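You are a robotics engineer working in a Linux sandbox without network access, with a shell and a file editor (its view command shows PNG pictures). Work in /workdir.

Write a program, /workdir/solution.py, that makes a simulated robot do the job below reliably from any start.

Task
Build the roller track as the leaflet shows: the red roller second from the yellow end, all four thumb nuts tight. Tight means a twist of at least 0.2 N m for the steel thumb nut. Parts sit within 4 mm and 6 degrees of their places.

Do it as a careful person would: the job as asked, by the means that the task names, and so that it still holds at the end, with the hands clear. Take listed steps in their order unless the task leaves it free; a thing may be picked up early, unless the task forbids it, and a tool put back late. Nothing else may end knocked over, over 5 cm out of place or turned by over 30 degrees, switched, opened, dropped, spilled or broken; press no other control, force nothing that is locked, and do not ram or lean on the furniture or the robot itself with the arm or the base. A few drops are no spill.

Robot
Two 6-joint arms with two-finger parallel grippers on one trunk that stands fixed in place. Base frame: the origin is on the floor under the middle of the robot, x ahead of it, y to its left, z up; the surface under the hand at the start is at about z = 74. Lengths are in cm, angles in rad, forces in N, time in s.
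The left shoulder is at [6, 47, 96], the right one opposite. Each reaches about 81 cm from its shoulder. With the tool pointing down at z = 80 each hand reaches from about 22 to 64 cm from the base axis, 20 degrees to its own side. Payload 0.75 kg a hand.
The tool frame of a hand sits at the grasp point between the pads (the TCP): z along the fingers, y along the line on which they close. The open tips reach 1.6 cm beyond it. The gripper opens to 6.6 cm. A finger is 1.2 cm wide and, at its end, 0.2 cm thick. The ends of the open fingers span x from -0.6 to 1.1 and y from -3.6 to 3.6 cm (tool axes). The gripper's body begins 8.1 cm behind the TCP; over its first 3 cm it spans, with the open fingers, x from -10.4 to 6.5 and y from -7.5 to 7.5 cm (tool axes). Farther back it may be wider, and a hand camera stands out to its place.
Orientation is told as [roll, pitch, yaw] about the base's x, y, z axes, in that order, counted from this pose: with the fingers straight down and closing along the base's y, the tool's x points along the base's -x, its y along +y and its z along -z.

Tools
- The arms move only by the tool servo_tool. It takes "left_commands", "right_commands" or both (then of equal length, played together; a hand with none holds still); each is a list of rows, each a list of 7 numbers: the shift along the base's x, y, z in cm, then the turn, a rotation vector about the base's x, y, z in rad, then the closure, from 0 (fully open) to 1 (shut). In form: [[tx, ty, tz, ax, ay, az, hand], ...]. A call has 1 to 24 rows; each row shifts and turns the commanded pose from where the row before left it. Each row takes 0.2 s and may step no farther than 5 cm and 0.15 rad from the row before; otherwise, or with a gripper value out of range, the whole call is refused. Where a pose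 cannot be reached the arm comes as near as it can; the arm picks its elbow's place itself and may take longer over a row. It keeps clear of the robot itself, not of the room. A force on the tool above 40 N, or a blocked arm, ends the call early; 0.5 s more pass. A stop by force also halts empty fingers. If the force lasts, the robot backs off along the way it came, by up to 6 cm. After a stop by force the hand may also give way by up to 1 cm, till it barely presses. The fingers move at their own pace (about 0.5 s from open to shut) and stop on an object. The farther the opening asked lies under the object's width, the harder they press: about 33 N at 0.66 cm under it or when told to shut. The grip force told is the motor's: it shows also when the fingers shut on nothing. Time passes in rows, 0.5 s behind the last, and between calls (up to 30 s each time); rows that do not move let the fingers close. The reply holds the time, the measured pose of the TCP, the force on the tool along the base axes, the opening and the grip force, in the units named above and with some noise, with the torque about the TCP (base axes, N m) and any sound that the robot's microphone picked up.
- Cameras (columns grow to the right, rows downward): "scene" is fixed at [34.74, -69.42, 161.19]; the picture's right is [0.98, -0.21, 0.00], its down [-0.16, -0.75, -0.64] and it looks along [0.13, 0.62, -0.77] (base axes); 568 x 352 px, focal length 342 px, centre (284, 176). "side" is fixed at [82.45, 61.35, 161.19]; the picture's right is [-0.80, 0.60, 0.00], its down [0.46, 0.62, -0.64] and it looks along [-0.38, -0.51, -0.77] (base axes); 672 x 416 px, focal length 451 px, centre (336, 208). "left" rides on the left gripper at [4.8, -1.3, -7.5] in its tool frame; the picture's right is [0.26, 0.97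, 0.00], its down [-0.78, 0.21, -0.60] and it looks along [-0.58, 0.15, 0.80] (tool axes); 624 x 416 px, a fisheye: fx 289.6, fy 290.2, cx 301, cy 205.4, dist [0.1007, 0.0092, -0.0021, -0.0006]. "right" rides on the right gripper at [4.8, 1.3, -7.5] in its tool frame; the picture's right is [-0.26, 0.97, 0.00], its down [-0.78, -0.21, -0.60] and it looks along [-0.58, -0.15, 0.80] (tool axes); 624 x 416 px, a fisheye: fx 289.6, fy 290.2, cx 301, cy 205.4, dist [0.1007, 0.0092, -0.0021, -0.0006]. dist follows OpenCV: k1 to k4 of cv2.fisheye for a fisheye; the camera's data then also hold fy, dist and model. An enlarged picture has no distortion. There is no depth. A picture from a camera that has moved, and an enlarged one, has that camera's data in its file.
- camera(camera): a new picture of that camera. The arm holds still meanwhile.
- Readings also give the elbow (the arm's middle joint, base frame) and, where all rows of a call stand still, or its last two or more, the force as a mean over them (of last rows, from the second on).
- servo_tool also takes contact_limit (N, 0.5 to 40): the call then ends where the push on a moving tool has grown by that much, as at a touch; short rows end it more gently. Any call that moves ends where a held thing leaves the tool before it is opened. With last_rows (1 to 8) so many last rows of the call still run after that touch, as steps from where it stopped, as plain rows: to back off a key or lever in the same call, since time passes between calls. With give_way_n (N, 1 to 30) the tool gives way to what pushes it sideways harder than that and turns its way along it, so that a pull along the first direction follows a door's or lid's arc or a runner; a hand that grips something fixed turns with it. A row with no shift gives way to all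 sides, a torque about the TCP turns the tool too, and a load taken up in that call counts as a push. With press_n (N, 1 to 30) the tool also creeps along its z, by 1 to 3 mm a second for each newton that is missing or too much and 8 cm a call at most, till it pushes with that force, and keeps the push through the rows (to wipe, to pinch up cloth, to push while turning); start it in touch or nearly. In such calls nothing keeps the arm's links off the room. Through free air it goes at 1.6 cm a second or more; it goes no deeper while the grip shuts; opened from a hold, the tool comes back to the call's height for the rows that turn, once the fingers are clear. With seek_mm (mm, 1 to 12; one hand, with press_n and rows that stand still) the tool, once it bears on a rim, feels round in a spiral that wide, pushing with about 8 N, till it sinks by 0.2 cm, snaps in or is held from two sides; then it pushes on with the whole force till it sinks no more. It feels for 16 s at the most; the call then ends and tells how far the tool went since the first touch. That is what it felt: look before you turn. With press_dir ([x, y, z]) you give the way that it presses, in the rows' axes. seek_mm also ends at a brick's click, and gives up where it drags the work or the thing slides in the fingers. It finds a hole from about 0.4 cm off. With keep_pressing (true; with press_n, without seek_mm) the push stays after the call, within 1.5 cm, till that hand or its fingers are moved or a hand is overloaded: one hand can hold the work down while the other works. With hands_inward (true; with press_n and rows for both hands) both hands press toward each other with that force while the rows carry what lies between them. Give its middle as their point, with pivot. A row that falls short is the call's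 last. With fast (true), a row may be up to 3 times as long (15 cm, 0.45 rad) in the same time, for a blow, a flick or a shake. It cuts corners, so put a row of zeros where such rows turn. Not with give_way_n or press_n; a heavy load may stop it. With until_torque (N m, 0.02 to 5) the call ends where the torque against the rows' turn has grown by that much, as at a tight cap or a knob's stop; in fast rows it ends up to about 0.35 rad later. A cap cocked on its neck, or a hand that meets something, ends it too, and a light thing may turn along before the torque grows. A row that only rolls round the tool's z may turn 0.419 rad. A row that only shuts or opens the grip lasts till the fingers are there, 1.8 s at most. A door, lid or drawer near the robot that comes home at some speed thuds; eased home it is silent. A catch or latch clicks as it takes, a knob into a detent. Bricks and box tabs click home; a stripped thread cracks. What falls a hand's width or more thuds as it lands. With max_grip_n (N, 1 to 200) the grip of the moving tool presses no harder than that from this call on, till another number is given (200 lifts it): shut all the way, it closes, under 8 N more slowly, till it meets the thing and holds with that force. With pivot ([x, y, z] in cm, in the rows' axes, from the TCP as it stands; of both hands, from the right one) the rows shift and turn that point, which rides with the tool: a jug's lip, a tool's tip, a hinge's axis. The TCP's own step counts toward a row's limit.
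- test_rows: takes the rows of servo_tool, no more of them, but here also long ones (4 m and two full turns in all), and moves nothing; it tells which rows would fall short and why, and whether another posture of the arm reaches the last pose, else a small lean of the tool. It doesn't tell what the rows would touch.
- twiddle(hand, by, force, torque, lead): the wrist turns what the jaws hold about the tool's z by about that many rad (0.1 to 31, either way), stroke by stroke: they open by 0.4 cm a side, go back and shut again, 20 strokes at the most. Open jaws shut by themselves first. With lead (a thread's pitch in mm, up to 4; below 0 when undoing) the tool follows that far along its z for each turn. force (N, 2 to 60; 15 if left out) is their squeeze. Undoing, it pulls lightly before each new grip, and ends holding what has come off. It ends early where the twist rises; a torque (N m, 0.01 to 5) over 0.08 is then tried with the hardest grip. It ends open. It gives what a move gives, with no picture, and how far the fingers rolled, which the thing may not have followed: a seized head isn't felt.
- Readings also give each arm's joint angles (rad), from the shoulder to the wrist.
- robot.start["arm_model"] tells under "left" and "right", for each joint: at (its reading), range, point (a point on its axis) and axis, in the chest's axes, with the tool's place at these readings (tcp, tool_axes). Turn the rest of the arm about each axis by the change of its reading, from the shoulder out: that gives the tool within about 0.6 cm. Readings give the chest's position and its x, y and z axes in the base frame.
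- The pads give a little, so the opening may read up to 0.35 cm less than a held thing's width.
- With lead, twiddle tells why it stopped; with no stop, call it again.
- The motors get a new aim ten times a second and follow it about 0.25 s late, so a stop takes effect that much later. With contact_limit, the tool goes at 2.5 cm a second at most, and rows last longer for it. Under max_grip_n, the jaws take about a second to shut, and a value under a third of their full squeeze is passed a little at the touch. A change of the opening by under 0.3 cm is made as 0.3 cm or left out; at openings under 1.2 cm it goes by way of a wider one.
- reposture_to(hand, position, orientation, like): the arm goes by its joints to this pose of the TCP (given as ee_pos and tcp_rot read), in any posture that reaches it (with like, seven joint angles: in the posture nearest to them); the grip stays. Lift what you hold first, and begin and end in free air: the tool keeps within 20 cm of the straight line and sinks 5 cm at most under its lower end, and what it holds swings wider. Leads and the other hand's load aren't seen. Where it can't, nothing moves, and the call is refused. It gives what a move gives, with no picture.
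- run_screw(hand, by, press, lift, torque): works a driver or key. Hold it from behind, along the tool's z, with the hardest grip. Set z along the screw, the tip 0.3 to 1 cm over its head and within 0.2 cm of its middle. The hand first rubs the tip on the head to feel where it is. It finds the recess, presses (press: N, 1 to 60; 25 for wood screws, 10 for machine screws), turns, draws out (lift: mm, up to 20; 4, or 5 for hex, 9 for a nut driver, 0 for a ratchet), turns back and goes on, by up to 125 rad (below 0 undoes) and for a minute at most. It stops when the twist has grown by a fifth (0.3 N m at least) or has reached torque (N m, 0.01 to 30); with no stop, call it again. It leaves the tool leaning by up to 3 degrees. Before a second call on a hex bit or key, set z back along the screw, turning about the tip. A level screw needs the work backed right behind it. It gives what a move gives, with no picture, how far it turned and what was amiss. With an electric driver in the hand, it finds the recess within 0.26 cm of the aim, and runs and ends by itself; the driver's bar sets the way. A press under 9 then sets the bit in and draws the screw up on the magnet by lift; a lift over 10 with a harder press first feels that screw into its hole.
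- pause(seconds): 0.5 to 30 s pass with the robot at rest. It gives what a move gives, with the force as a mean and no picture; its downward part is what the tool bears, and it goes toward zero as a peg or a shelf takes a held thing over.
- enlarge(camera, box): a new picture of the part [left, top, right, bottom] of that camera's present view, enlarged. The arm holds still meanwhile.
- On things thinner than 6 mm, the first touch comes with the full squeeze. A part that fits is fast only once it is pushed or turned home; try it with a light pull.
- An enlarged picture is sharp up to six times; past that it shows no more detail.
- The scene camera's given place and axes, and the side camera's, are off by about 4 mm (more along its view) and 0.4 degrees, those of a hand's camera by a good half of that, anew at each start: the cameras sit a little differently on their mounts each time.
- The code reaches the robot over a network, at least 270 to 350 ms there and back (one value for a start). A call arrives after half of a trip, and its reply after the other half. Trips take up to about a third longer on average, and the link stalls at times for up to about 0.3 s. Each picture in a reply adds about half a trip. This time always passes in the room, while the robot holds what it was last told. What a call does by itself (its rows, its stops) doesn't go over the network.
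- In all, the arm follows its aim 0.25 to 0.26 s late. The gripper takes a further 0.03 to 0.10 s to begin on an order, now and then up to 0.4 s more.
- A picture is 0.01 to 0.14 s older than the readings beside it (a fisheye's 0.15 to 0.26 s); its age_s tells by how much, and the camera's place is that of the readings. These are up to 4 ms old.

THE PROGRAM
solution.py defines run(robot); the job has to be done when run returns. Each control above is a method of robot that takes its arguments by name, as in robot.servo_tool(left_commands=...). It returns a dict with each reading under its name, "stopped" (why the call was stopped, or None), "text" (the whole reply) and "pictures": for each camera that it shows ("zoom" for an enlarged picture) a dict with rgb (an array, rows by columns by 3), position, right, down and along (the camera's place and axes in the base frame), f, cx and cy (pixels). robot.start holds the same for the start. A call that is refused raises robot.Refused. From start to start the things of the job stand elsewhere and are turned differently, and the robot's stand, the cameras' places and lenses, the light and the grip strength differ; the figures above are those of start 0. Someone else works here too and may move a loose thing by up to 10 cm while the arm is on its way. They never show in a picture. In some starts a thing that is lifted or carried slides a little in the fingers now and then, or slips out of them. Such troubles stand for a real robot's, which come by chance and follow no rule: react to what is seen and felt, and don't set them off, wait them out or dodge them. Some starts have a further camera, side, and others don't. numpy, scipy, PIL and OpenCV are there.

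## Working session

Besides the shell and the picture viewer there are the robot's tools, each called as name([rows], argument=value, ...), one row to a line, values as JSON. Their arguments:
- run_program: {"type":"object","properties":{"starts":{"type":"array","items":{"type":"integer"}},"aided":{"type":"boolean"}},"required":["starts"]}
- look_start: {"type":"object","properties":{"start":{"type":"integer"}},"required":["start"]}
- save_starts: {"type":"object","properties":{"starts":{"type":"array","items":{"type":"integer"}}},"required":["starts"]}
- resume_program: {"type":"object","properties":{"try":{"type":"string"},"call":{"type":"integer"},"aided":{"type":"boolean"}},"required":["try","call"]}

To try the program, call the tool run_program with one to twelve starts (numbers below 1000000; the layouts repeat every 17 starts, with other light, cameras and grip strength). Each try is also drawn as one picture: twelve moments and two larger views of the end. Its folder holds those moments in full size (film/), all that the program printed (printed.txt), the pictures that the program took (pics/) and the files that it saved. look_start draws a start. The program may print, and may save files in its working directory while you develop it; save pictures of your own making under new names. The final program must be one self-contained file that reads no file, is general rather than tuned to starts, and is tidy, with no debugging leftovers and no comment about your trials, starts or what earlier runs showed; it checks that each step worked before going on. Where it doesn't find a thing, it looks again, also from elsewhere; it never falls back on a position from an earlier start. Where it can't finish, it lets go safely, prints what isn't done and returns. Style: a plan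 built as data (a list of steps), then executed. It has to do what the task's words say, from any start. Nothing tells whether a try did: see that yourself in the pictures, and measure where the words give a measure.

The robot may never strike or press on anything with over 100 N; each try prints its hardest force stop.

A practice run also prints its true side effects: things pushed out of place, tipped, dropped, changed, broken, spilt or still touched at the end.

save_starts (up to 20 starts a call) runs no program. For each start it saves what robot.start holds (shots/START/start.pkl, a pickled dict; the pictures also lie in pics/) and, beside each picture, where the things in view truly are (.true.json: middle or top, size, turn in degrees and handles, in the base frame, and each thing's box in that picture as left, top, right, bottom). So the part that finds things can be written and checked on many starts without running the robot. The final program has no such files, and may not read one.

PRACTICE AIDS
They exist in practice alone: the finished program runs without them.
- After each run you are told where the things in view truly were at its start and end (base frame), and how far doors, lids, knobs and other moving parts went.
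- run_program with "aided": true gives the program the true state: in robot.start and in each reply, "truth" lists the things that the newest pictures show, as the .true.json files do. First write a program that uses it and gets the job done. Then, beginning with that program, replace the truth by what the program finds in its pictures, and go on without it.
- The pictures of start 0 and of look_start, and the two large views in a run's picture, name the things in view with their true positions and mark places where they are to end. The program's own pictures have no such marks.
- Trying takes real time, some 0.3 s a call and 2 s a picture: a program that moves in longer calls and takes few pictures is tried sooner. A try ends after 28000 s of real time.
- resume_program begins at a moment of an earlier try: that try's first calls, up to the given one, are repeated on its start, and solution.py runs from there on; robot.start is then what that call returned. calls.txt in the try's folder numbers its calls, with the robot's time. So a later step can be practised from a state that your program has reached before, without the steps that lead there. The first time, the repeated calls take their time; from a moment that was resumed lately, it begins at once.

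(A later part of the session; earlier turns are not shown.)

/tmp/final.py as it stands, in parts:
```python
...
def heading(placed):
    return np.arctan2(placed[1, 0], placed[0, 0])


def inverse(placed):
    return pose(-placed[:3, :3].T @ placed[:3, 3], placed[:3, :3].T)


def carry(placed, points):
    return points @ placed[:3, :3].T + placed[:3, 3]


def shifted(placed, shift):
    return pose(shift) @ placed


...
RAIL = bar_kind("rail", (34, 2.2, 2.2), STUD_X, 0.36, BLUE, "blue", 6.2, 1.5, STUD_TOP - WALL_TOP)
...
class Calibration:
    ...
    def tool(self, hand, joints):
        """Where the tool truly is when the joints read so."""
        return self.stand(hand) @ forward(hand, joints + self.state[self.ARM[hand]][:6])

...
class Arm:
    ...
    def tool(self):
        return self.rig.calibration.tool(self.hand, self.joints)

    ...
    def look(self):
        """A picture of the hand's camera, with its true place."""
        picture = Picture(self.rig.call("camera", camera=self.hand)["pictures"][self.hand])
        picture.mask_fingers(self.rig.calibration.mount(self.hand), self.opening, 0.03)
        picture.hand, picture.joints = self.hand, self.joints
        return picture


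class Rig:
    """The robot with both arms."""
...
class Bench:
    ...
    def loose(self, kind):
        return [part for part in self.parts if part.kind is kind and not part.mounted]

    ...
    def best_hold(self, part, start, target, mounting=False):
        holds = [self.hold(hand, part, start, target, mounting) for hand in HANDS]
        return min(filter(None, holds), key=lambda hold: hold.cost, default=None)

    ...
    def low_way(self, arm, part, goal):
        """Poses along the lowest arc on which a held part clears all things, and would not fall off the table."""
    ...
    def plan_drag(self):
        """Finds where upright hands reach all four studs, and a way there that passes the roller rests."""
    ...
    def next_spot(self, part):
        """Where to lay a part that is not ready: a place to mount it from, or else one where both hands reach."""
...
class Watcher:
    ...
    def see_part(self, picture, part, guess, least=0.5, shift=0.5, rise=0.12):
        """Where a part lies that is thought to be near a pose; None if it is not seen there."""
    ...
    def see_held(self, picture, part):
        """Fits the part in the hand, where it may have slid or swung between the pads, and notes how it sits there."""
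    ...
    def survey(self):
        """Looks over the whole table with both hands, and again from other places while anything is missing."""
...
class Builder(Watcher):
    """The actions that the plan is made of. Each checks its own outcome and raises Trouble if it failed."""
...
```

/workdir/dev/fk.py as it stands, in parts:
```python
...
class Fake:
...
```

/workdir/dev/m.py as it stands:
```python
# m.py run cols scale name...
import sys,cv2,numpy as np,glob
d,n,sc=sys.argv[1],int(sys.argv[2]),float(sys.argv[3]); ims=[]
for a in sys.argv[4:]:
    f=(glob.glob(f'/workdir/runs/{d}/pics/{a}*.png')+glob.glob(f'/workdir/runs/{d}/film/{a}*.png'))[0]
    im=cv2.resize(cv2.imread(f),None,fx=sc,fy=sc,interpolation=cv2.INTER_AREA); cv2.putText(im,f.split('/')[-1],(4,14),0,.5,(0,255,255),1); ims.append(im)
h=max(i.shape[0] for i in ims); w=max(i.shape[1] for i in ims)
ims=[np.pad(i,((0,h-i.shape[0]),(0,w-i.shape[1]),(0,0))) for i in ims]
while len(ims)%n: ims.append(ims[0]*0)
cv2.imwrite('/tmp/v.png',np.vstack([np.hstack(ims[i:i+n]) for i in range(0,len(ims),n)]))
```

```bash
cd /workdir/dev; python m.py 042_start3011 2 1.0 03_117 04_152 052_left 060_left 064_left 074_left; cp /tmp/v.png /tmp/v1.png; cat src/f_watch.py
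```

```text
# ---------------------------------------------------------------- looking

EMPTY_HEIGHT = 86.5
FRAME_SEEN = 0.52
# Poses of the left hand (x, y, z, pitch) from which it sees its half of the table; the right hand's are mirrored.
OUTER_VIEWS = ((30, 44, 104, 0.35), (40, 44, 104, 0.1), (52, 44, 102, -0.05))
INNER_VIEWS = ((44, 13, 101, -0.2), (36, 12, 103, 0.05), (30, 12, 104, 0.3))
# Poses from the frame's middle (x, y, z, yaw) that show the errors of the wrist.
FRAME_VIEWS = ((-8, 18, 16, -1.57), (-6, 8, 16, 1.3))


class Watcher:
    """Keeps the calibration and the bench up to date from the pictures of the hand cameras."""

    def __init__(self, robot):
        self.rig = Rig(robot)
        self.calibration = self.rig.calibration
        self.bench = Bench(self.calibration)
        self.calibrated = False
        self.unsure = None      # the part that may or may not be in its seat
        self.doubts = []        # the places where a part may have fallen, and needs a close look
        self.misses = []        # the places where a close look has found nothing

    def camera(self, picture):
        return self.calibration.camera(picture.hand, picture.joints)

    def obstacles(self, picture, but):
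        """The shapes that may hide something, with their poses in the camera's axes."""
        view, hand_view = inverse(self.camera(picture)), inverse(self.calibration.mount(picture.hand))
        return [(part.kind.shape, view @ self.bench.place_of(part)) for part in self.bench.lying(but)] \
            + [(part.kind.shape, hand_view @ part.held) for part in self.bench.parts if part.held is not None]

    def see_frame(self, picture, least=60):
        """Fits the frame, with the bars on it, and corrects the calibration by it.

        Gives the share of its edges that showed, or None if too little of it is in view.
        """
        def locate():
            return inverse(self.camera(picture)) @ self.calibration.frame()

        shape = frame_shape()
        for part in self.bench.parts:
            if part.mounted and part.kind.round_about is None:
                shape.include(part.kind.shape, part.seat)
        obstacles, guess = self.obstacles(picture, None), locate()
        if len(Outline(picture, shape, guess, obstacles).points) < least:
            return None
        looseness = self.calibration.looseness(locate) + spread(0.06, 0.004, inverse(guess))
        fit = search_shape(picture, shape, guess, looseness, obstacles)
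        if fit.count and fit.quality < 0.7:
            again = search_shape(picture, shape, fit.placed, looseness, obstacles)
            fit = again if again.quality > fit.quality else fit
        if fit.count and fit.quality < FRAME_SEEN:
            nudged = search_shape(picture, shape, guess, looseness + spread(0.25, 0.012, inverse(guess)), obstacles)
            if nudged.quality > max(fit.quality + 0.2, FRAME_SEEN):
                fit = nudged
                self.calibration.loosen_frame(0.25, 0.012)
        report("  frame", picture.hand, "q %.2f n %d" % (fit.quality, fit.count), to_twist(inverse(guess) @ fit.placed) * (10, 10, 10, 1e3, 1e3, 1e3))
        picture.fits.append((shape, fit.placed, obstacles))
        if fit.quality >= FRAME_SEEN and fit.count >= 0.8 * least:
            self.calibration.observe(locate, fit)
        return fit.quality

    def check_frame(self, picture):
        """Tells whether the picture confirms the frame's place; raises Trouble if it speaks against it."""
        quality = self.see_frame(picture)
        if quality is not None and quality < 0.3:
            raise Trouble("the frame is not where it was")
        return quality is not None and quality >= FRAME_SEEN

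    def see_part(self, picture, part, guess, least=0.5, shift=0.5, rise=0.12):
        """Where a part lies that is thought to be near a pose; None if it is not seen there."""
        kind, camera = part.kind, self.camera(picture)
        guess = inverse(camera) @ guess
        looseness = spread((shift, shift, 0.3 if kind.round_about == 0 else rise),
                           (0.008, 0.008, 0.001 if kind is NUT else 0.05))
        obstacles = self.obstacles(picture, part) + [(frame_shape(), inverse(camera) @ self.calibration.frame())]
        fit = search_shape(picture, kind.shape, guess, looseness, obstacles)
        report("  part", kind.name, "q %.2f n %d" % (fit.quality, fit.count), to_twist(inverse(guess) @ fit.placed) * (10, 10, 10, 1e3, 1e3, 1e3))
        picture.fits.append((kind.shape, fit.placed, obstacles))
        return kind.upright(camera @ fit.placed) if fit.quality >= least and fit.count >= 30 else None

    @staticmethod
    def holes_shown(picture, kind, placed):
        """The share of the rims of a part's holes that show where they belong; the pose is in the camera's axes."""
        holes = Shape()
        holes.edges = kind.shape.edges[kind.shape.holes]
        outline = Outline(picture, holes, placed, ())
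        if len(outline.points) < 8:
            return float(kind.round_about == 0)
        offsets, found = outline.match(2)
        return np.mean(found & (np.abs(offsets) < 1.5))

    def stands_upright(self, picture, kind, placed):
        """Tells whether a part that is seen at a pose shows its holes there, and a nut its smooth face."""
        placed = inverse(self.camera(picture)) @ placed
        holes = self.holes_shown(picture, kind, placed)
        report("  holes %.2f" % holes)
        if kind is not NUT:
            return holes > 0.7
        upright, flipped = (search_shape(picture, kind.shape, placed @ pose(axes=rotation(angle * Y)),
                                         spread((0.3, 0.3, 0.1), 0.005), enough=0.9).quality for angle in (0, np.pi))
        return holes > 0.93 and upright > flipped + 0.3

    def is_seated(self, pictures, part, least=0.38):
        """Tells whether one of the clearest pictures shows a part in its seat."""
        kind, seat = part.kind, self.bench.seat_of(part)
        run = THREAD * (kind is NUT and not part.tight)
        for picture in self.clearest(pictures, kind, seat)[:3]:
            seen = self.see_part(picture, part, shifted(seat, -run / 3 * Z), least, 0.3, 0.2 + run / 6)
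            if seen is not None:
                shift, turn = misplacement(kind, seen, shifted(seat, np.clip(seen[2, 3] - seat[2, 3], -run, 0) * Z))
                report("   seated", kind.name, "%.2f %.3f" % (shift, turn))
                if shift < 0.4 and turn < 0.1:
                    return True
        return False

    def look_round(self, part):
        """Pictures of a part's place from several sides."""
        place, heights = part.placed[:3, 3], self.bench.heights(part) + part.kind.size[2]
        hand = "left" if place[1] > 0 else "right"
        arm, pictures = self.rig.arms[hand], []
        self.park(self.rig.arms[OTHER[hand]])
        outward = np.arctan2(*(place - SHOULDER[hand])[1::-1])
        for yaw in outward + np.array([-2.4, -0.8, 0.8, 2.4]):
            tool = upright_tool(place, yaw)
            tool = shifted(tool, 3 * tool[:3, 0])
            pictures.append(self.look_from(arm, shifted(tool, clear_rise(tool, 5.5, heights) * Z), 0))
        return pictures

    def guesses(self, part):
        """The ways in which a part may lie near its place: each with a pose, and that pose's covariance.

        A nut on a roller rest or on the track may lie askew in any way, which is given as None.
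        """
        kind, heights, reach = part.kind, self.bench.heights(part), part.kind.size[0] / 2
        for lie in (UPRIGHT, *kind.lies):
            if kind is NUT:
                count = 1 if lie in (UPRIGHT, FLIPPED) else 12
                places = [kind.tipped(*part.placed[:2, 3], turn * np.pi / 6, lie) for turn in range(count)]
                shifts, turns = (0.6, 0.6, 0.12), (0.01, 0.01, 0.2 if count > 1 else 0.03)
            else:
                places = [kind.tipped(*carry(flat(*part.placed[:2, 3], heading(part.placed)), aside * Y)[:2],
                                      heading(part.placed) + swing / reach, lie)
                          for aside in (-1.3, 0, 1.3) for swing in (-2, -1, 0, 1, 2)]
                raised = [self.bench.propped(kind, placed, heights) for placed in places]
                places += [placed for placed in raised if placed[2, 3] > places[0][2, 3] + 0.4]
                shifts, turns = (1.2, 0.6, 0.4), (0.12, 0.4 / reach, 0.5 / reach)
            for placed in places:
                yield lie, placed, spread(shifts, turns, inverse(pose(axes=rotation(lie))))
        by_rest = cell_values(distances(self.bench.ground > TABLE), part.placed[:3, 3]) < 2
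        level = max(part.placed[2, 3], TABLE + 1.7 * by_rest)
        if kind is NUT and level > TABLE + 1.4:
            for tilt, yaw in itertools.product((0.5, 1.57, 2.64), np.arange(8) * np.pi / 4):
                yield None, flat(*part.placed[:2, 3], yaw, level) @ pose(axes=rotation(tilt * Y)), spread(0.5, 0.25)

    def examine(self, part):
        """Finds out where a part lies, and tells in which way; None if it is not seen near its place."""
        pictures = self.look_round(part)
        kind, views = part.kind, [inverse(self.camera(picture)) for picture in pictures]
        options, scored = [], []
        for (lie, guess, looseness), (picture, view) in itertools.product(self.guesses(part), zip(pictures, views)):
            fit = search_shape(picture, kind.shape, view @ guess, looseness, draws=800, tries=2)
            options.append((fit.quality, lie, inverse(view) @ fit.placed))
        for _, lie, placed in sorted(options, key=lambda option: -option[0])[:60]:
            fits = [fit_shape(picture, kind.shape, view @ placed, spread(0.1, 0.03), (3, 2, 1.5))
                    for picture, view in zip(pictures, views)]
            holes = sorted(self.holes_shown(picture, kind, fit.placed) for picture, fit in zip(pictures, fits))
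            qualities = sorted(fit.quality for fit in fits)
            if kind is NUT:     # the frame may hide it wholly from one side, and a glint may look like its hole
                holes, qualities = [np.mean(holes[2:])], qualities[1:]
            doubt = 0.4 * (placed[2, 2] > 0.75) * (1 - holes[-1]) + 0.1 * (lie is None)
            scored.append((np.mean(qualities) - doubt, lie, placed))
        quality, lie, placed = max(scored, key=lambda option: option[0])
        report("  examine", kind.name, ["%.2f" % max([q for q, b, _ in scored if a == b], default=0) for a in (UPRIGHT, *kind.lies, None)], placed[:3, 3], 100 * placed[2, :3])
        twin = any(other.kind is kind and misplacement(kind, placed, self.bench.place_of(other))[0] < 1.4
                   for other in self.bench.lying(part))
        if twin or quality < (0.43 if kind is NUT else 0.58):
            return None
        if lie is None:
            lie, yaw = (0, np.arccos(placed[2, 2]), 0), np.arctan2(placed[1, 2], placed[0, 2])
            part.placed = pose(placed[:3, 3], rotation(yaw * Z) @ rotation(lie))
        else:
            yaw = heading(placed @ inverse(pose(axes=rotation(lie))))
            part.placed = kind.tipped(*placed[:2, 3], yaw, lie) if kind is NUT else kind.upright(placed)
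        self.doubts.append(placed[:2, 3])
        return lie

    def in_doubt(self, part):
        return any(np.linalg.norm(place - part.placed[:2, 3]) < 2 for place in self.doubts)

    def see_held(self, picture, part):
        """Fits the part in the hand, where it may have slid or swung between the pads, and notes how it sits there."""
        kind, mount, best = part.kind, self.calibration.mount(picture.hand), None
        shape, picture = (nut_face(), picture.unmasked()) if kind is NUT else (kind.shape, picture)
        tries = [(0.0, (0.3, 0.1, 0.25), 0.06), (0.0, (1.0, 0.1, 0.5), 0.25)]
        tries += [(swing, (0.2, 0.1, 0.2), 0.15) for swing in (0.3, -0.3, 0.6, -0.6) if kind is NUT]
        for swing, shifts, turn in tries:
            if best is None or best.quality < 0.65:
                held = pose(PAD, rotation(swing * Y)) @ shifted(part.held, -PAD)
                looseness = spread(shifts, (0.01, turn, 0.02), inverse(held) @ pose(PAD))
                fit = search_shape(picture, shape, inverse(mount) @ held, looseness)
                best = fit if best is None or fit.quality > best.quality + 0.12 else best
        report("  held", kind.name, "q %.2f n %d" % (best.quality, best.count), to_twist(pose(-PAD) @ mount @ best.placed @ inverse(part.held) @ pose(PAD)) * (10, 10, 10, 1e3, 1e3, 1e3), (mount @ best.placed)[:3, 3], "holes %.2f" % self.holes_shown(picture, kind, best.placed))
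        picture.fits.append((shape, best.placed, ()))
        if best.quality < 0.45 or best.count < 15:
            raise Trouble(f"the {kind.name} is not seen in the hand")
        part.held = mount @ best.placed

    def park(self, arm):
        rest = upright_tool((30, 44 * SIDE[arm.hand], 102))
        if (arm.tool[1, 3] * SIDE[arm.hand] < 41) or arm.tool[2, 3] < 98 or arm.tool[0, 3] > 35:
            arm.follow(arm.route(rest, EMPTY_HEIGHT, 4.8))

    def look_from(self, arm, tool, height=90):
        arm.order_opening(FULL_OPENING)
        arm.follow(arm.route(leaned(arm.hand, tool), max(height, EMPTY_HEIGHT), 4.8))
        return arm.look()

    def find_frame(self, pictures):
        """Follows the frame in these pictures, or else searches each of them for it."""
        def shown(picture):
            placed = inverse(self.camera(picture)) @ self.calibration.frame()
            return len(Outline(picture, frame_shape(), placed, ()).points)

        def seen(picture):
            return (self.see_frame(picture, 200) or 0) >= FRAME_SEEN

        first = None
        if self.calibrated:
            self.calibration.loosen_frame(0.2, 0.01)
            first = next(filter(seen, sorted(pictures, key=shown, reverse=True)[:2]), None)
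        if first is None:
            guesses = [(*View(picture, self.camera(picture)).frame_guess(), picture) for picture in pictures]
            for _, placed, picture in sorted(guesses, key=lambda guess: -guess[0])[:4]:
                report("  guess", picture.hand, "%.2f" % _, placed[:2, 3], round(np.degrees(heading(placed))))
                self.calibration.put_frame(placed, 1.5, 0.04)
                if seen(picture):
                    first = picture
                    break
            else:
                raise Trouble("the frame is not found")
        for picture in sorted(pictures, key=shown, reverse=True):
            if picture is not first:
                self.see_frame(picture, 200)

    def find_parts(self, overview, kind, free, pictures):
        """Gives each loose part of a kind a place where one is seen.

        Returns the places, with their scores, that have the part's colour but do not show its shape.
        """
        def accept(guess, least):
            for picture in self.clearest(pictures, kind, guess)[:2 if least <= 0.5 else 1]:
                placed = self.see_part(picture, parts[0], guess, least)
                if placed is not None:
                    places.append(placed)
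                    paint(free, footprint(placed, length + 1, width + 1.6), 0)
                    return True
            return False

        parts = self.bench.loose(kind)
        if not parts:
            return []
        (length, width, _), places, leads = kind.size, [], []
        earlier = [part.placed for part in parts if part.placed is not None]
        for part in parts:
            part.placed = None
        for score, guess in best_places(kind, *overview.candidates(kind), free, len(parts) + 8):
            report("  candidate", kind.name, "%.2f" % score, guess[:2, 3])
            if not accept(guess, max(0.5, 1.27 - score)):
                leads.append((score, guess))
            if len(places) == len(parts):
                break
        for guess in earlier:
            if len(places) < len(parts) and cell_values(free, guess[:3, 3]) and guess[2, 2] > 0.9:
                report("  earlier", kind.name, guess[:2, 3])
                accept(guess, 0.65)
        for part, placed in zip(parts, places):
            part.placed = placed
        return leads

    def leads_on_frame(self, kind, pictures):
        """The places, with their scores, where the colour of a part shows that lies on the frame or leans on it."""
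        near, alike, (length, width, _) = np.zeros(GRID, np.uint8), Shape(), kind.size
        paint(near, footprint(self.calibration.frame(), 2 * FRAME_LENGTH + length, 2 * FRAME_OUTER + length), 1)
        for part in self.bench.lying():
            if part.kind is kind:
                paint(near, footprint(self.bench.place_of(part), length, width + 1), 0)
            if part.kind is kind and part.mounted:
                alike.include(kind.shape, part.seat)
        overview = self.overview(pictures, alike.boxes + FRAME_COLOURS.get(kind.colour, []))
        return [lead for rise in (0.0, 2.0, 4.5)
                for lead in best_places(kind, *overview.candidates(kind, rise), near, 2, rise)]

    def leads_by_roundness(self, pictures):
        """The places, with their scores, where the round edges of a nut show: on the table, the rollers or a rail."""
        overview, frame = self.overview(pictures, []), self.calibration.frame()
        table, (rollers, rails) = np.uint8(distances(self.bench.table == 0) > 1), np.zeros((2, *GRID), np.uint8)
        paint(table, footprint(frame, 2 * FRAME_LENGTH + 1.5, 2 * FRAME_OUTER + 1.5), 0)
        paint(rollers, footprint(frame, 2 * BAR_X - 4, 2 * FRAME_INNER - 1.5), 1)
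        for y in (-STUD_Y, STUD_Y):
            paint(rails, footprint(frame @ pose(y * Y), 2 * STUD_X - 5, RAIL.size[1]), 1)
        levels = (0.0, table | rollers, 12), (AXLE_HEIGHT, rollers, 3), (RAIL_TOP, rails, 1)
        return [lead for rise, free, count in levels
                for lead in best_places(NUT, overview.roundness(TABLE + rise + 1.3), np.zeros(GRID), free, count, rise)]

    def follow_leads(self, part, leads):
        """Takes a close look at the likeliest places for a missing part, which may have fallen and lie in any way."""
        def promise(lead):
            score, guess = lead
            return score + 0.3 * any(np.linalg.norm(guess[:2, 3] - place) < 12 for place in self.doubts) \
                - 0.25 * sum(np.linalg.norm(guess[:3, 3] - place) < 2 for place in self.misses)

        tried = [self.bench.place_of(other)[:2, 3] for other in self.bench.lying() if other.kind is part.kind]
        count = len(tried) + 5
        for score, guess in sorted(leads, key=promise, reverse=True):
            span = min(np.linalg.norm((guess[:3, 3] - shoulder)[:2]) for shoulder in SHOULDER.values())
            if score > 0.4 and span < 64 and all(np.linalg.norm(guess[:2, 3] - place) > 1.5 for place in tried):
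                report("  lead", part.kind.name, "%.2f" % score, guess[:3, 3], round(np.degrees(heading(guess))))
                part.placed = guess
                if self.examine(part) is not None:
                    return
                part.placed = None
                tried.append(guess[:2, 3])
                self.misses.append(guess[:3, 3])
                if len(tried) == count:
                    return

    def clearest(self, pictures, kind, placed):
        """The pictures, sorted by how whole and how near they would show a part at a pose."""
        def clearness(picture):
            in_camera = inverse(self.camera(picture)) @ placed
            rim = carry(in_camera, np.c_[footprint(np.eye(4), *kind.size[:2]), np.zeros(4)])
            shown = picture.shows(picture.project(np.linspace(rim[:2], rim[2:], 9)), 8)
            return shown.mean() ** 2 / np.linalg.norm(in_camera[:3, 3])

        return sorted(pictures, key=clearness, reverse=True)

    def overview(self, pictures, boxes):
        """The pictures taken together, but for what lies in line with some boxes of the frame."""
        cameras, frame = [self.camera(picture) for picture in pictures], self.calibration.frame()
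        return Overview([View(picture.without(boxes, inverse(camera) @ frame), camera)
                         for picture, camera in zip(pictures, cameras)])

    def take_stock(self, pictures):
        bench, frame = self.bench, self.calibration.frame()
        if self.unsure and not self.unsure.mounted:
            self.unsure.mounted = self.is_seated(pictures, self.unsure, 0.5)
        top = STUD_TOP if any(part.mounted for part in bench.parts) else WALL_TOP + 0.2
        x, y = FRAME_LENGTH + 0.2, FRAME_OUTER + 0.2
        overview = self.overview(pictures, [((-x, -y, 0), (x, y, top))])
        bare, extent = overview.bare()
        bench.table |= extent
        free = np.uint8(distances(bench.table == 0) > 1)
        paint(free, footprint(frame, 2 * FRAME_LENGTH + 1.5, 2 * FRAME_OUTER + 1.5), 0)
        leads = {kind: self.find_parts(overview, kind, free, pictures)
                 for kind in (RAIL, END_STOP, RED_ROLLER, PLAIN_ROLLER, ENTRY_BLOCK, NUT)}
        dark = overview.share("dark", TABLE + 0.7) > 0.5
        bench.map_ground(bare, dark)
        for part in bench.missing():
            more = self.leads_by_roundness(pictures) if part.kind is NUT else self.leads_on_frame(part.kind, pictures)
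            self.follow_leads(part, leads[part.kind] + more)
            bench.map_ground(bare, dark)
        for kind in LEAFLET:
            bench.share_out(kind)

    def survey(self):
        """Looks over the whole table with both hands, and again from other places while anything is missing."""
        pictures = []
        for arm in self.rig.arms.values():
            arm.fix_command()
        for shift in (0, 5):
            for hand, arm in self.rig.arms.items():
                self.park(self.rig.arms[OTHER[hand]])
                pictures += [self.look_from(arm, upright_tool((x + shift / 2, (y + shift) * SIDE[hand], z - shift),
                                                              (shift / 10 - 0.26) * SIDE[hand], pitch))
                             for x, y, z, pitch in (OUTER_VIEWS + INNER_VIEWS)[::int(SIDE[hand])]]
            self.find_frame(pictures[-12:])
            if not self.calibrated:
                for picture in self.frame_views(FRAME_VIEWS):
                    self.see_frame(picture)
                self.calibrated = True
            self.take_stock(pictures)
            if not self.bench.missing():
                return
        raise Trouble("not found: " + ", ".join(part.kind.name for part in self.bench.missing()))

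    def frame_views(self, views):
        for hand, arm in reversed(self.rig.arms.items()):
            self.park(self.rig.arms[OTHER[hand]])
            for x, y, z, yaw in views:
                place = self.calibration.frame()[:3, 3] + (x, y * SIDE[hand], z)
                yield self.look_from(arm, upright_tool(place, yaw * SIDE[hand]))
```

View /tmp/v1.png

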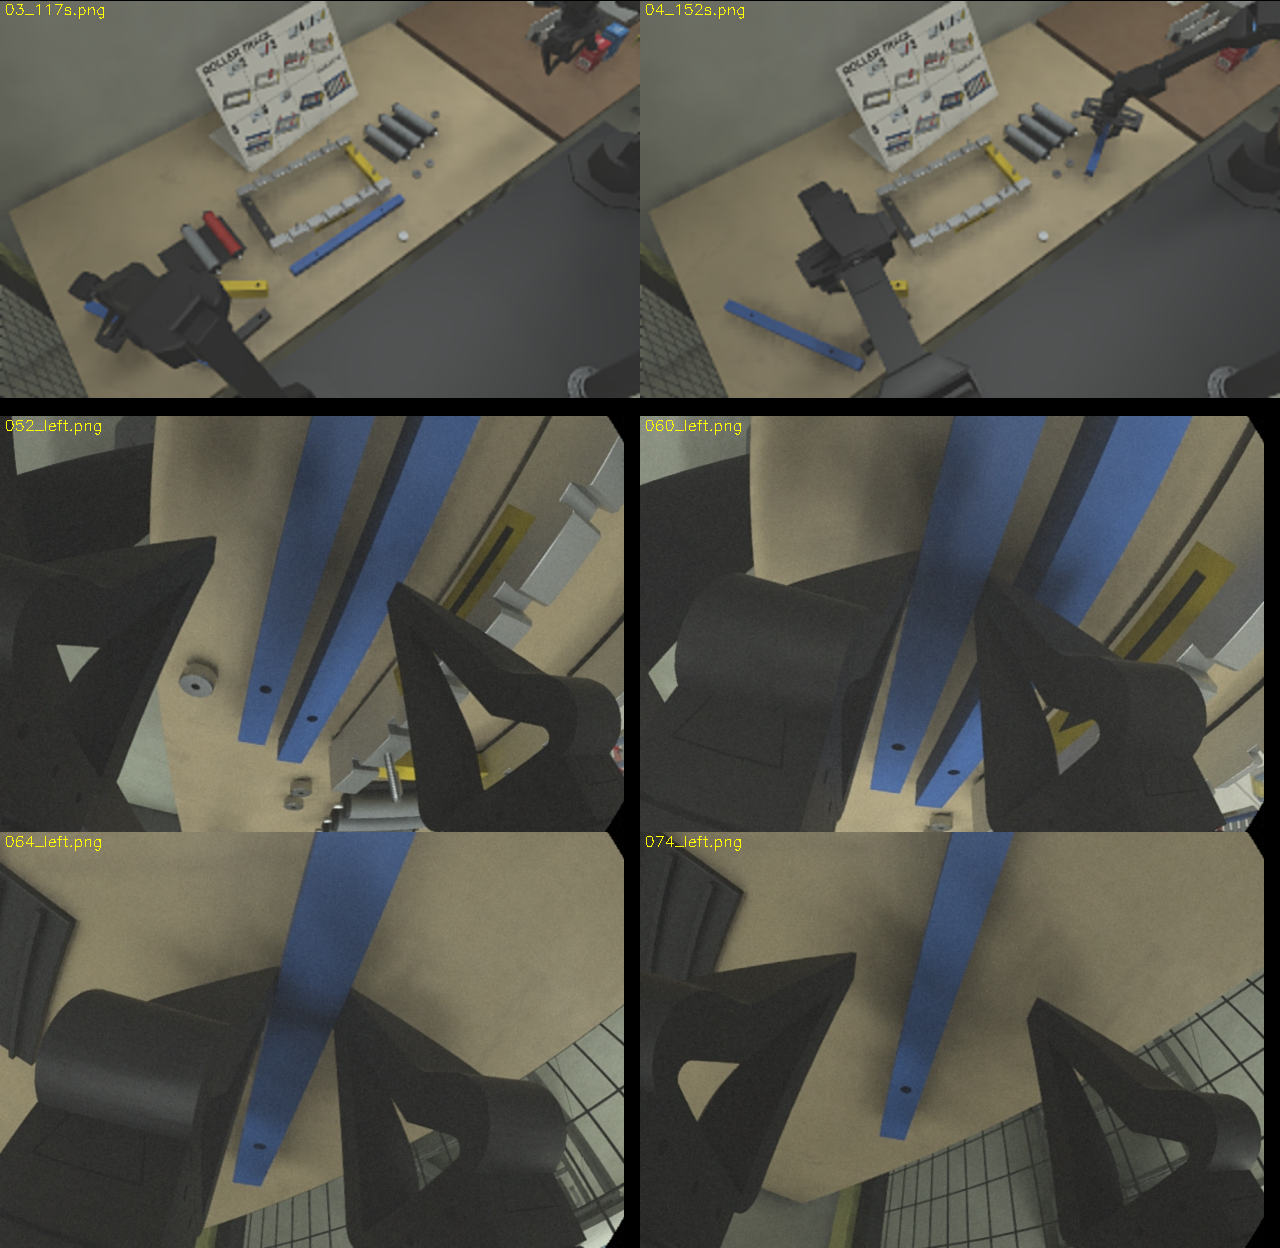

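```bash
cd /workdir/dev; python m.py 042_start3011 2 1.0 00_0s 02_68 006_left 009_left 011_left 048_left; cp /tmp/v.png /tmp/v1.png; cat fk.py z8.py mkstate.py z14.py
```

```text
# fake robot that replays the pictures of an unaided run (valid as long as the program looks in the same order)
from ld import *
import ld,json
def rep(*a): print(*a)
ld.report=rep
class Fake:
    class Refused(Exception): pass
    def __init__(s,run):
        n=int(run.split('start')[1]); s.start=pickle.load(open(f'/workdir/shots/{n}/start.pkl','rb')); s.reply=dict(s.start)
        s.files=[f for f in sorted(glob.glob(f'/workdir/runs/{run}/pics/*.png'),key=lambda f:int(f.split('/')[-1].split('_')[0])) if '/000_' not in f]
        s.mount={h:inverse(read_tool(s.start,h))@Picture(s.start['pictures'][h]).camera for h in HANDS}; s.pics=[]
    def move(s,**k): return {**s.reply,'stopped':None}
    servo_tool=reposture_to=move
    def camera(s,camera):
        f=s.files.pop(0); assert camera in f,(f,camera); shot=json.load(open(f[:-4]+'.json')); shot['rgb']=cv2.imread(f)[:,:,::-1].copy()
        T=Picture(shot).camera@inverse(s.mount[camera]); s.reply={**s.reply,camera+'_ee_pos':T[:3,3],camera+'_tcp_rot':Rotation.from_matrix(T[:3,:3]@DOWN).as_euler('xyz')}
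        return {**s.reply,'pictures':{camera:shot},'stopped':None}
def showmap(w):
    H=np.maximum(w.bench.heights(),w.bench.ground); im=cv2.applyColorMap((np.clip((H-74)/8,0,1)**.5*255).astype(np.uint8),2); im[w.bench.table==0]//=3
    return im[::-1,::-1].copy()
if __name__=='__main__':
    b=Builder(Fake(sys.argv[1])); keep=[]
    ts=b.take_stock
    def ts2(P,t): keep.append(list(P)); ts(P,t); print([(p.kind.name,None if p.placed is None else p.placed[:3,3].round(1).tolist()) for p in b.bench.parts])
    b.take_stock=ts2; b.survey(); cv2.imwrite('/tmp/v.png',cv2.resize(showmap(b),None,fx=2,fy=2))
    del b.take_stock
from fk import *
import ld,zlib
ld.Rig.play=lambda *a,**k:None
def make(run,state,first):
    f=Fake(run); b=Builder(f); S=pickle.loads(zlib.decompress(open(state,'rb').read()))
    b.calibration.__dict__=S['cal']; b.bench.__dict__.update(S['bench']); b.calibrated=True
    f.files=[x for x in f.files if int(x.split('/')[-1].split('_')[0])>=first]
    return b,f
if __name__=='__main__':
    b,f=make('032_start2002','old/s2002.pkl',1153)
    b.calibration.put_frame(flat(38.8,1.8,-np.pi/2),0.4,0.01); b.bench.lane[:]=0
    for p in b.bench.parts:
        if p.kind is not NUT: p.mounted=True
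        elif np.linalg.norm(b.bench.seat_of(p)[:2,3]-(30.1,11.8))<2: p.mounted=p.tight=True
    b.doubts.append(np.array([40,22.]))
    P=[b.rig.arms[h].look() for h in ['left']*6+['right']*6]
    b.find_frame(P)
    b.examine=lambda p:None
    b.take_stock(P)
    x,y=FRAME_LENGTH+0.2,FRAME_OUTER+0.2
    ov=b.overview(P,[((-x,-y,0),(x,y,STUD_TOP))])
    ims=[ov.share('grey',TABLE+1.42),ov.share('table',TABLE+1.42),ov.share('dark',TABLE+1.42),ov.candidates(NUT)[0]]
    cv2.imwrite('/tmp/v.png',np.vstack([cv2.resize((np.clip(i,0,1)*255).astype(np.uint8)[20:190,100:480][::-1,::-1],None,fx=2,fy=2) for i in ims[:2]+ims[3:]]))
# mkstate.py run out : replays the first survey of an unaided run and saves a harness state
from fk import *
import ld,zlib
ld.report=lambda *a:None
ld.Rig.play=lambda *a,**k:None
b=Builder(Fake(sys.argv[1])); b.survey(); b.bench.plan_drag()
S=dict(cal=b.calibration.__dict__,calibrated=True,arms={h:(a.lead,0.0,a.command) for h,a in b.rig.arms.items()},bench={k:v for k,v in b.bench.__dict__.items() if k not in('parts','calibration')},parts=[{**p.__dict__,'kind':p.kind.name,'holder':None} for p in b.bench.parts],unsure=None,doubts=[],calls=0,reply={k:v for k,v in b.rig.reply.items() if k in('left_ee_pos','right_ee_pos','left_tcp_rot','right_tcp_rot','time_s')},tag='x')
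open(sys.argv[2],'wb').write(zlib.compress(pickle.dumps(S)))
from fk import *
import ld,zlib
exec(open('x0.py').read().split('def load_state')[1].split('_init=')[0].join(['def load_state','']),ld.__dict__); ld.STATE={}
def st(f): return ld.load_state(None,open(f,'rb').read())
if __name__=='__main__':
    b=st('../runs/039_start2002/state_0658.pkl'); B=b.bench; p=B.loose(NUT)[0]
    print(p.placed[:3,3],B.seat_of(p)[:3,3], 'edge',CELL_PLACES[B.table[:,288]>0,288][0])
    for hands,reach in ((HANDS,58),(HANDS,66)):
        for s in B.spots(p,hands,reach,False):
            h=B.best_hold(p,p.placed,s); r=B.hold('right',p,s,s); print(reach,s[:2,3],h and (h.hand,round(h.cost,2)),r and round(r.cost,2),B.ready_cost(p,s))
    T=b.calibration.tool('left',np.array([0.648, 0.621,1.836, -0.557, 1.122, -0.634])); print(T)
    for q in ((-10.4,0,-8.1),(-10.4,0,-11),(6.5,0,-8.1),(0,7.5,-8.1),(0,-7.5,-8.1),(-9.1,0,-12.9),(4.8,-1.3,-7.5)): print(q,carry(T,np.array(q)))
    cv2.imwrite('/tmp/v.png',cv2.resize(showmap(b),None,fx=1.6,fy=1.6,interpolation=0))
```

View /tmp/v1.png

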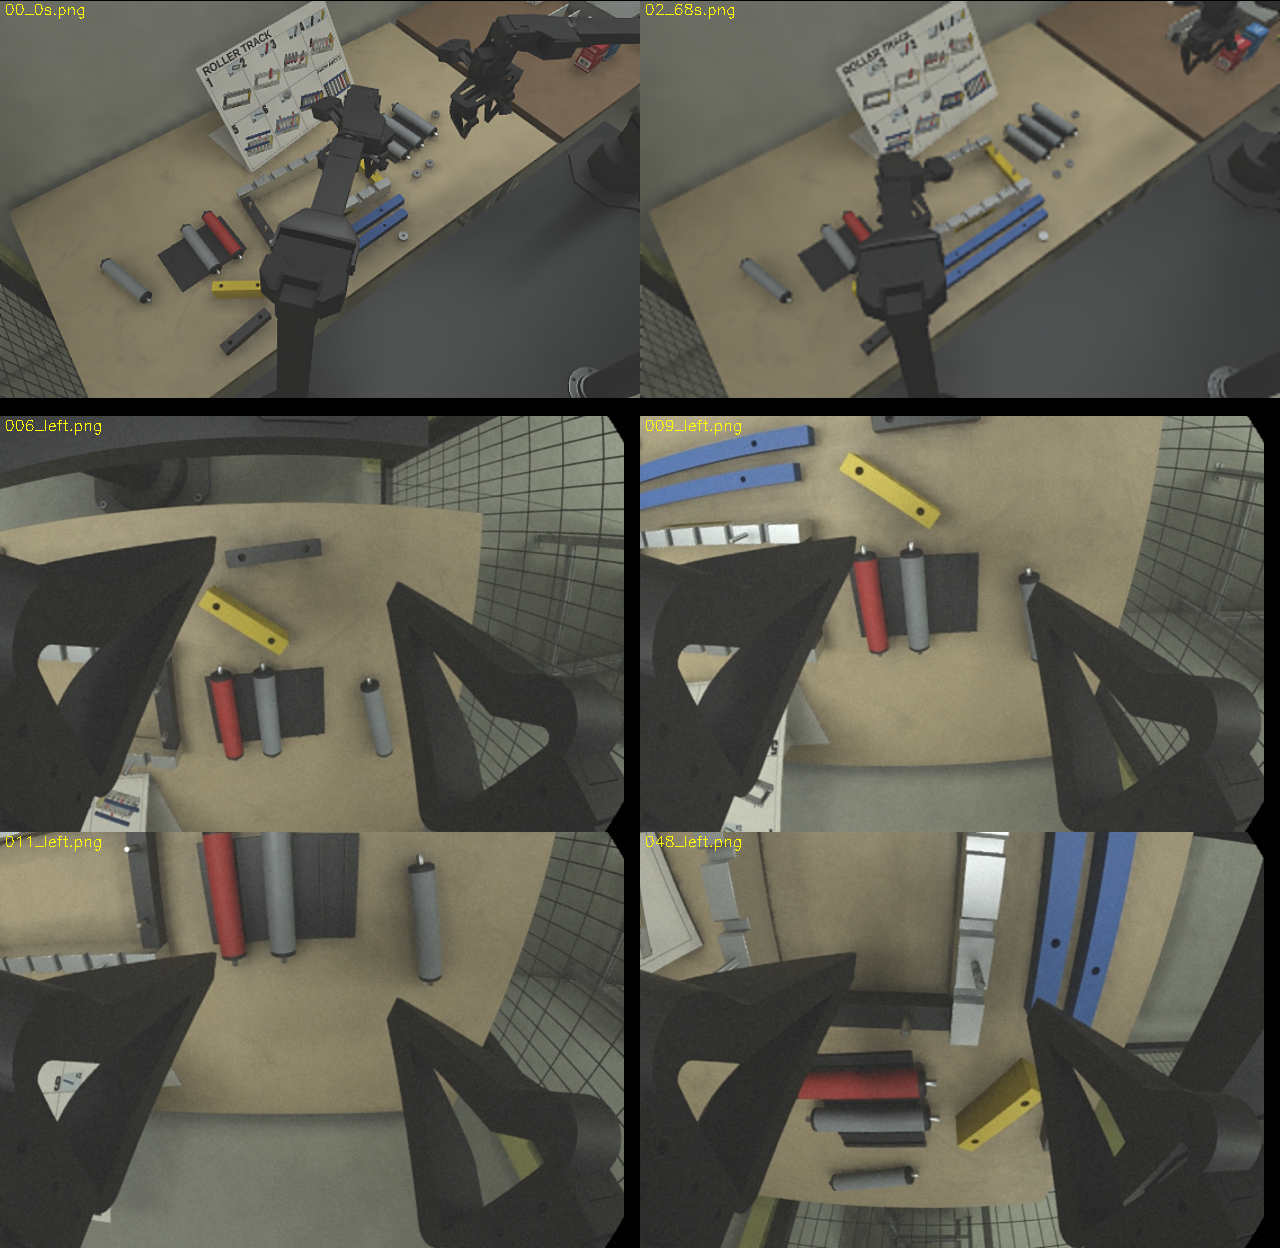

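save_starts(starts=[3005,3011])

```text
shots/3005: start.pkl, pics/000_scene.true.json, pics/000_right.true.json, pics/000_left.true.json, pics/000_side.true.json
shots/3011: start.pkl, pics/000_scene.true.json, pics/000_right.true.json, pics/000_left.true.json, pics/000_side.true.json
```

```bash
cd /workdir/dev; cat ld.py | head -20; cat mk.sh; cat t10.py; cat > z20.py <<'E'
from fk import *
import ld,zlib
rp=ld.report; ld.report=lambda *a:None
ld.Rig.play=lambda *a,**k:None
b=Builder(Fake('042_start3011')); b.survey(); b.bench.plan_drag()
S=dict(cal=b.calibration.__dict__,calibrated=True,arms={h:(a.lead,0.0,a.command) for h,a in b.rig.arms.items()},bench={k:v for k,v in b.bench.__dict__.items() if k not in('parts','calibration')},parts=[{**p.__dict__,'kind':p.kind.name,'holder':None} for p in b.bench.parts],unsure=None,doubts=[],calls=0,reply={k:v for k,v in b.rig.reply.items() if k in('left_ee_pos','right_ee_pos','left_tcp_rot','right_tcp_rot','time_s')},tag='x')
open('old/s3011.pkl','wb').write(zlib.compress(pickle.dumps(S)))
ld.report=rp
B=b.bench
for p in B.parts: print(p.kind.name,p.placed[:3,3].round(1),round(np.degrees(heading(p.placed))))
p=sorted(B.loose(RAIL),key=lambda part: part.placed[0,3])[0]
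c,spot=B.next_spot(p); print(c,spot[:3,3],np.degrees(heading(spot)))
hold=B.best_hold(p,p.placed,spot); print(hold)
arm=b.rig.arms['left']
pic=arm.look(); p.placed=b.see_part(pic,p,p.placed,0.42,0.6,0.2)
pic=arm.look(); p.held=inverse(arm.tool)@p.placed; p.held[1,3]=0; b.see_held(pic,p); print(p.held.round(3))
b.rig.reply['left_grip_width']=2.0
tools=B.low_way(arm,p,shifted(hold.leave,2.1*Z))
for t in tools: 
    P=t@p.held; print(t[:3,3].round(1),[carry(P,np.array([s*14.,0,-1.1])).round(1) for s in(-1,1)])
pic=arm.look(); b.see_held(pic,p); print(p.held.round(3)); print((arm.tool@p.held).round(3))
E
time python z20.py
```

```text
import glob,pickle,sys,time
for f in sorted(glob.glob('/workdir/dev/src/*.py')): exec(compile(open(f).read(),f,'exec'))
from mont import *
np.set_printoptions(precision=2,suppress=True,linewidth=200)
def draw(p,shape,T,obst=(),sc=1,im=None,col=(255,0,255)):
    if im is None:
        im=np.clip(p.rgb,0,255).astype(np.uint8)[:,:,::-1].copy(); 
        im=cv2.resize(im,None,fx=sc,fy=sc,interpolation=cv2.INTER_CUBIC)
        cs,_=cv2.findContours(cv2.resize(p.blind,None,fx=sc,fy=sc,interpolation=0),cv2.RETR_LIST,cv2.CHAIN_APPROX_SIMPLE); cv2.drawContours(im,cs,-1,(0,200,0),1)
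    if shape is not None:
        o=Outline(p,shape,T,obst)
        for u in o.pixels: cv2.circle(im,tuple(np.round(((u+.5)*sc-.5)*16).astype(int)),9,col,-1,cv2.LINE_AA,4)
    return im
def plot(series,w=900,h=260,title=''):
    im=np.full((h,w,3),255,np.uint8); lo=min(np.min(s) for s in series); hi=max(np.max(s) for s in series)+1e-9
    for s,c in zip(series,[(0,0,0),(0,0,255),(255,0,0),(0,160,0),(200,0,200),(0,150,200)]):
        P=np.c_[np.linspace(30,w-10,len(s)),h-15-(np.array(s)-lo)/(hi-lo)*(h-30)].astype(np.int32); cv2.polylines(im,[P],False,c,1,cv2.LINE_AA)
        for p in P: cv2.circle(im,tuple(p),2,c,-1)
    cv2.putText(im,'%.1f %s'%(hi,title),(0,12),0,.45,(0,0,0)); cv2.putText(im,'%.1f'%lo,(0,h-3),0,.45,(0,0,0)); return im
#!/bin/bash
# mk.sh [state.pkl] [test.py]
cd /workdir/dev; cat src/*.py x0.py $2 > ../solution.py
if [ -n "$1" ]; then python - $1 >> ../solution.py <<'P'
import sys,base64
print("def BLOB():\n    import base64\n    return base64.b64decode(%r)"%base64.b64encode(open(sys.argv[1],'rb').read()).decode())
P
fi
python -c "import ast;ast.parse(open('../solution.py').read())"
def resync(b):
    b.rig.reply=b.rig.robot.start
    for a in b.rig.arms.values(): a.command,a.lead=a.joints,np.zeros(6)
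_play=Rig.play
def play2(self,commands,touching=False):
    want={a:a.command+j[-1]-j[0] for a,j in commands.items()}
    try: _play(self,commands,touching)
    finally:
        for a,w in want.items():
            if np.abs(w-a.joints).max()>0.06: report('   LAG',a.hand,np.round(w*100).astype(int),np.round((w-a.joints)*100).astype(int),self.reply[a.hand+'_joint angles'],10*to_twist(inverse(forward(a.hand,w))@forward(a.hand,a.joints)))
Rig.play=play2
red roller [52.4 36.3 76. ] 2
plain roller [ 52.5 -26.7  75.8] 7
plain roller [ 51.7 -20.8  75.9] 8
plain roller [ 50.9 -14.7  75.9] 7
plain roller [52.2 42.1 75.9] 2
plain roller [55.4 59.7 75.6] 17
end stop [37.5 39.9 76.2] 55
entry block [29.  43.8 75.3] 96
rail [30.8 13.4 75.1] 91
rail [34.7 11.2 75.1] 90
thumb nut [26.3  1.3 74.7] 0
thumb nut [ 38.3 -14.5  74.7] 0
thumb nut [ 38.7 -19.6  74.7] 0
thumb nut [ 50.8 -33.9  74.7] 0
0.168737903566466 [40.5 60.  75.1] 29.999999999999996
Hold(cost=np.float64(0.07363187934251642), hand='left', take=array([[-0.02,  1.  ,  0.  , 30.78],
       [ 1.  ,  0.02,  0.  , 13.21],
       [ 0.  ,  0.  , -1.  , 76.55],
       [ 0.  ,  0.  ,  0.  ,  1.  ]]), leave=array([[-0.87, -0.5 ,  0.  , 40.67],
       [-0.5 ,  0.87,  0.  , 60.1 ],
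       [ 0.  ,  0.  , -1.  , 76.55],
       [ 0.  ,  0.  ,  0.  ,  1.  ]]))
  part rail q 1.00 n 148 [ 1.25 -0.06  1.56 -0.58 -4.63 -0.17]
  held rail q 0.86 n 153 [ 0.48  0.01 -0.24 -0.7   0.81 -0.39] [0.36 0.   1.47] holes 1.00
[[ 1.   -0.01 -0.    0.36]
 [-0.01 -1.   -0.    0.  ]
 [-0.    0.   -1.    1.47]
 [ 0.    0.    0.    1.  ]]
[30.7 13.2 81.8] [array([30.9, -0.4, 79.1]), array([30.4, 27.6, 79.3])]
[30.9 14.  81.8] [array([31.5,  0.4, 79.1]), array([30.3, 28.4, 79.3])]
[31.3 16.1 82.4] [array([32.7,  2.5, 79.7]), array([29.8, 30.4, 79.9])]
[31.6 18.1 84.4] [array([33.8,  4.6, 81.7]), array([29.2, 32.2, 81.9])]
[31.8 20.  84.4] [array([34.9,  6.7, 81.7]), array([28.5, 34. , 81.9])]
[31.9 21.9 84.4] [array([35.8,  8.8, 81.7]), array([27.8, 35.7, 81.9])]
[31.9 23.7 84.4] [array([36.6, 10.9, 81.7]), array([27. , 37.2, 81.9])]
[31.9 25.5 84.4] [array([37.4, 13. , 81.7]), array([26.1, 38.7, 81.9])]
[31.8 27.2 85.4] [array([38. , 15.1, 82.8]), array([25.3, 40. , 82.9])]
[31.7 28.8 87.4] [array([38.7, 17.1, 84.8]), array([24.4, 41.2, 84.9])]
[31.6 30.3 87.6] [array([39.3, 19.1, 84.9]), array([23.5, 42.2, 85.1])]
[31.5 31.8 87.6] [array([39.8, 21. , 85. ]), array([22.7, 43.1, 85.1])]
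[31.3 33.1 87.6] [array([40.3, 22.9, 85. ]), array([21.9, 43.9, 85.1])]
[31.3 34.4 87.6] [array([40.9, 24.8, 85. ]), array([21.1, 44.6, 85.1])]
[31.2 35.7 87.6] [array([41.4, 26.6, 85. ]), array([20.4, 45.2, 85.1])]
[31.2 36.8 87.6] [array([41.9, 28.4, 85. ]), array([19.9, 45.7, 85.1])]
[31.2 37.9 85.6] [array([42.4, 30.2, 83. ]), array([19.4, 46.1, 83.1])]
[31.3 39.  84.7] [array([43. , 32. , 82.1]), array([19. , 46.4, 82.2])]
[31.5 40.  84.7] [array([43.5, 33.7, 82.1]), array([18.7, 46.6, 82.2])]
[31.7 41.  83.5] [array([44.1, 35.5, 80.9]), array([18.5, 46.8, 81. ])]
[32.  42.  83.5] [array([44.7, 37.2, 80.9]), array([18.5, 47. , 81. ])]
[32.3 42.9 83.6] [array([45.4, 39. , 81. ]), array([18.6, 47.1, 81.1])]
[32.8 43.9 83.6] [array([46. , 40.8, 81. ]), array([18.8, 47.2, 81.1])]
[33.3 44.9 83.6] [array([46.7, 42.6, 81. ]), array([19.1, 47.4, 81.1])]
[33.8 46.  83.5] [array([47.4, 44.5, 80.9]), array([19.6, 47.5, 81. ])]
[34.5 47.  83.5] [array([48.1, 46.4, 80.9]), array([20.1, 47.7, 81. ])]
[35.1 48.1 83.5] [array([48.7, 48.3, 80.9]), array([20.7, 48. , 80.9])]
[35.8 49.3 83.3] [array([49.4, 50.4, 80.7]), array([21.5, 48.3, 80.7])]
[36.5 50.6 82.6] [array([50. , 52.4, 80. ]), array([22.3, 48.6, 80. ])]
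[37.2 51.9 82.6] [array([50.6, 54.6, 80. ]), array([23.2, 49.1, 80. ])]
[38.  53.3 82.6] [array([51.1, 56.8, 80. ]), array([24.1, 49.6, 80. ])]
[38.7 54.7 82.6] [array([51.6, 59. , 80. ]), array([25. , 50.2, 80. ])]
[39.3 56.2 82.6] [array([52. , 61.4, 80. ]), array([26. , 50.9, 80. ])]
[39.9 57.8 82.6] [array([52.2, 63.7, 80. ]), array([27. , 51.7, 80. ])]
[40.5 59.5 82.1] [array([52.4, 66.1, 79.5]), array([27.9, 52.5, 79.6])]
[40.7 60.1 82.1] [array([52.4, 67. , 79.5]), array([28.3, 52.9, 79.6])]
  held rail q 0.85 n 156 [ -0.23   0.25   1.1   -4.38 102.47   6.19] [0.36 0.03 1.56] holes 1.00
[[ 0.99  0.   -0.1   0.36]
 [ 0.   -1.   -0.01  0.03]
 [-0.1   0.01 -0.99  1.56]
 [ 0.    0.    0.    1.  ]]
[[-0.86  0.5   0.1  40.09]
 [-0.5  -0.86  0.05 59.83]
 [ 0.11 -0.01  0.99 76.92]
 [ 0.    0.    0.    1.  ]]
real	0m22.021s
user	0m20.556s
sys	0m0.765s
```

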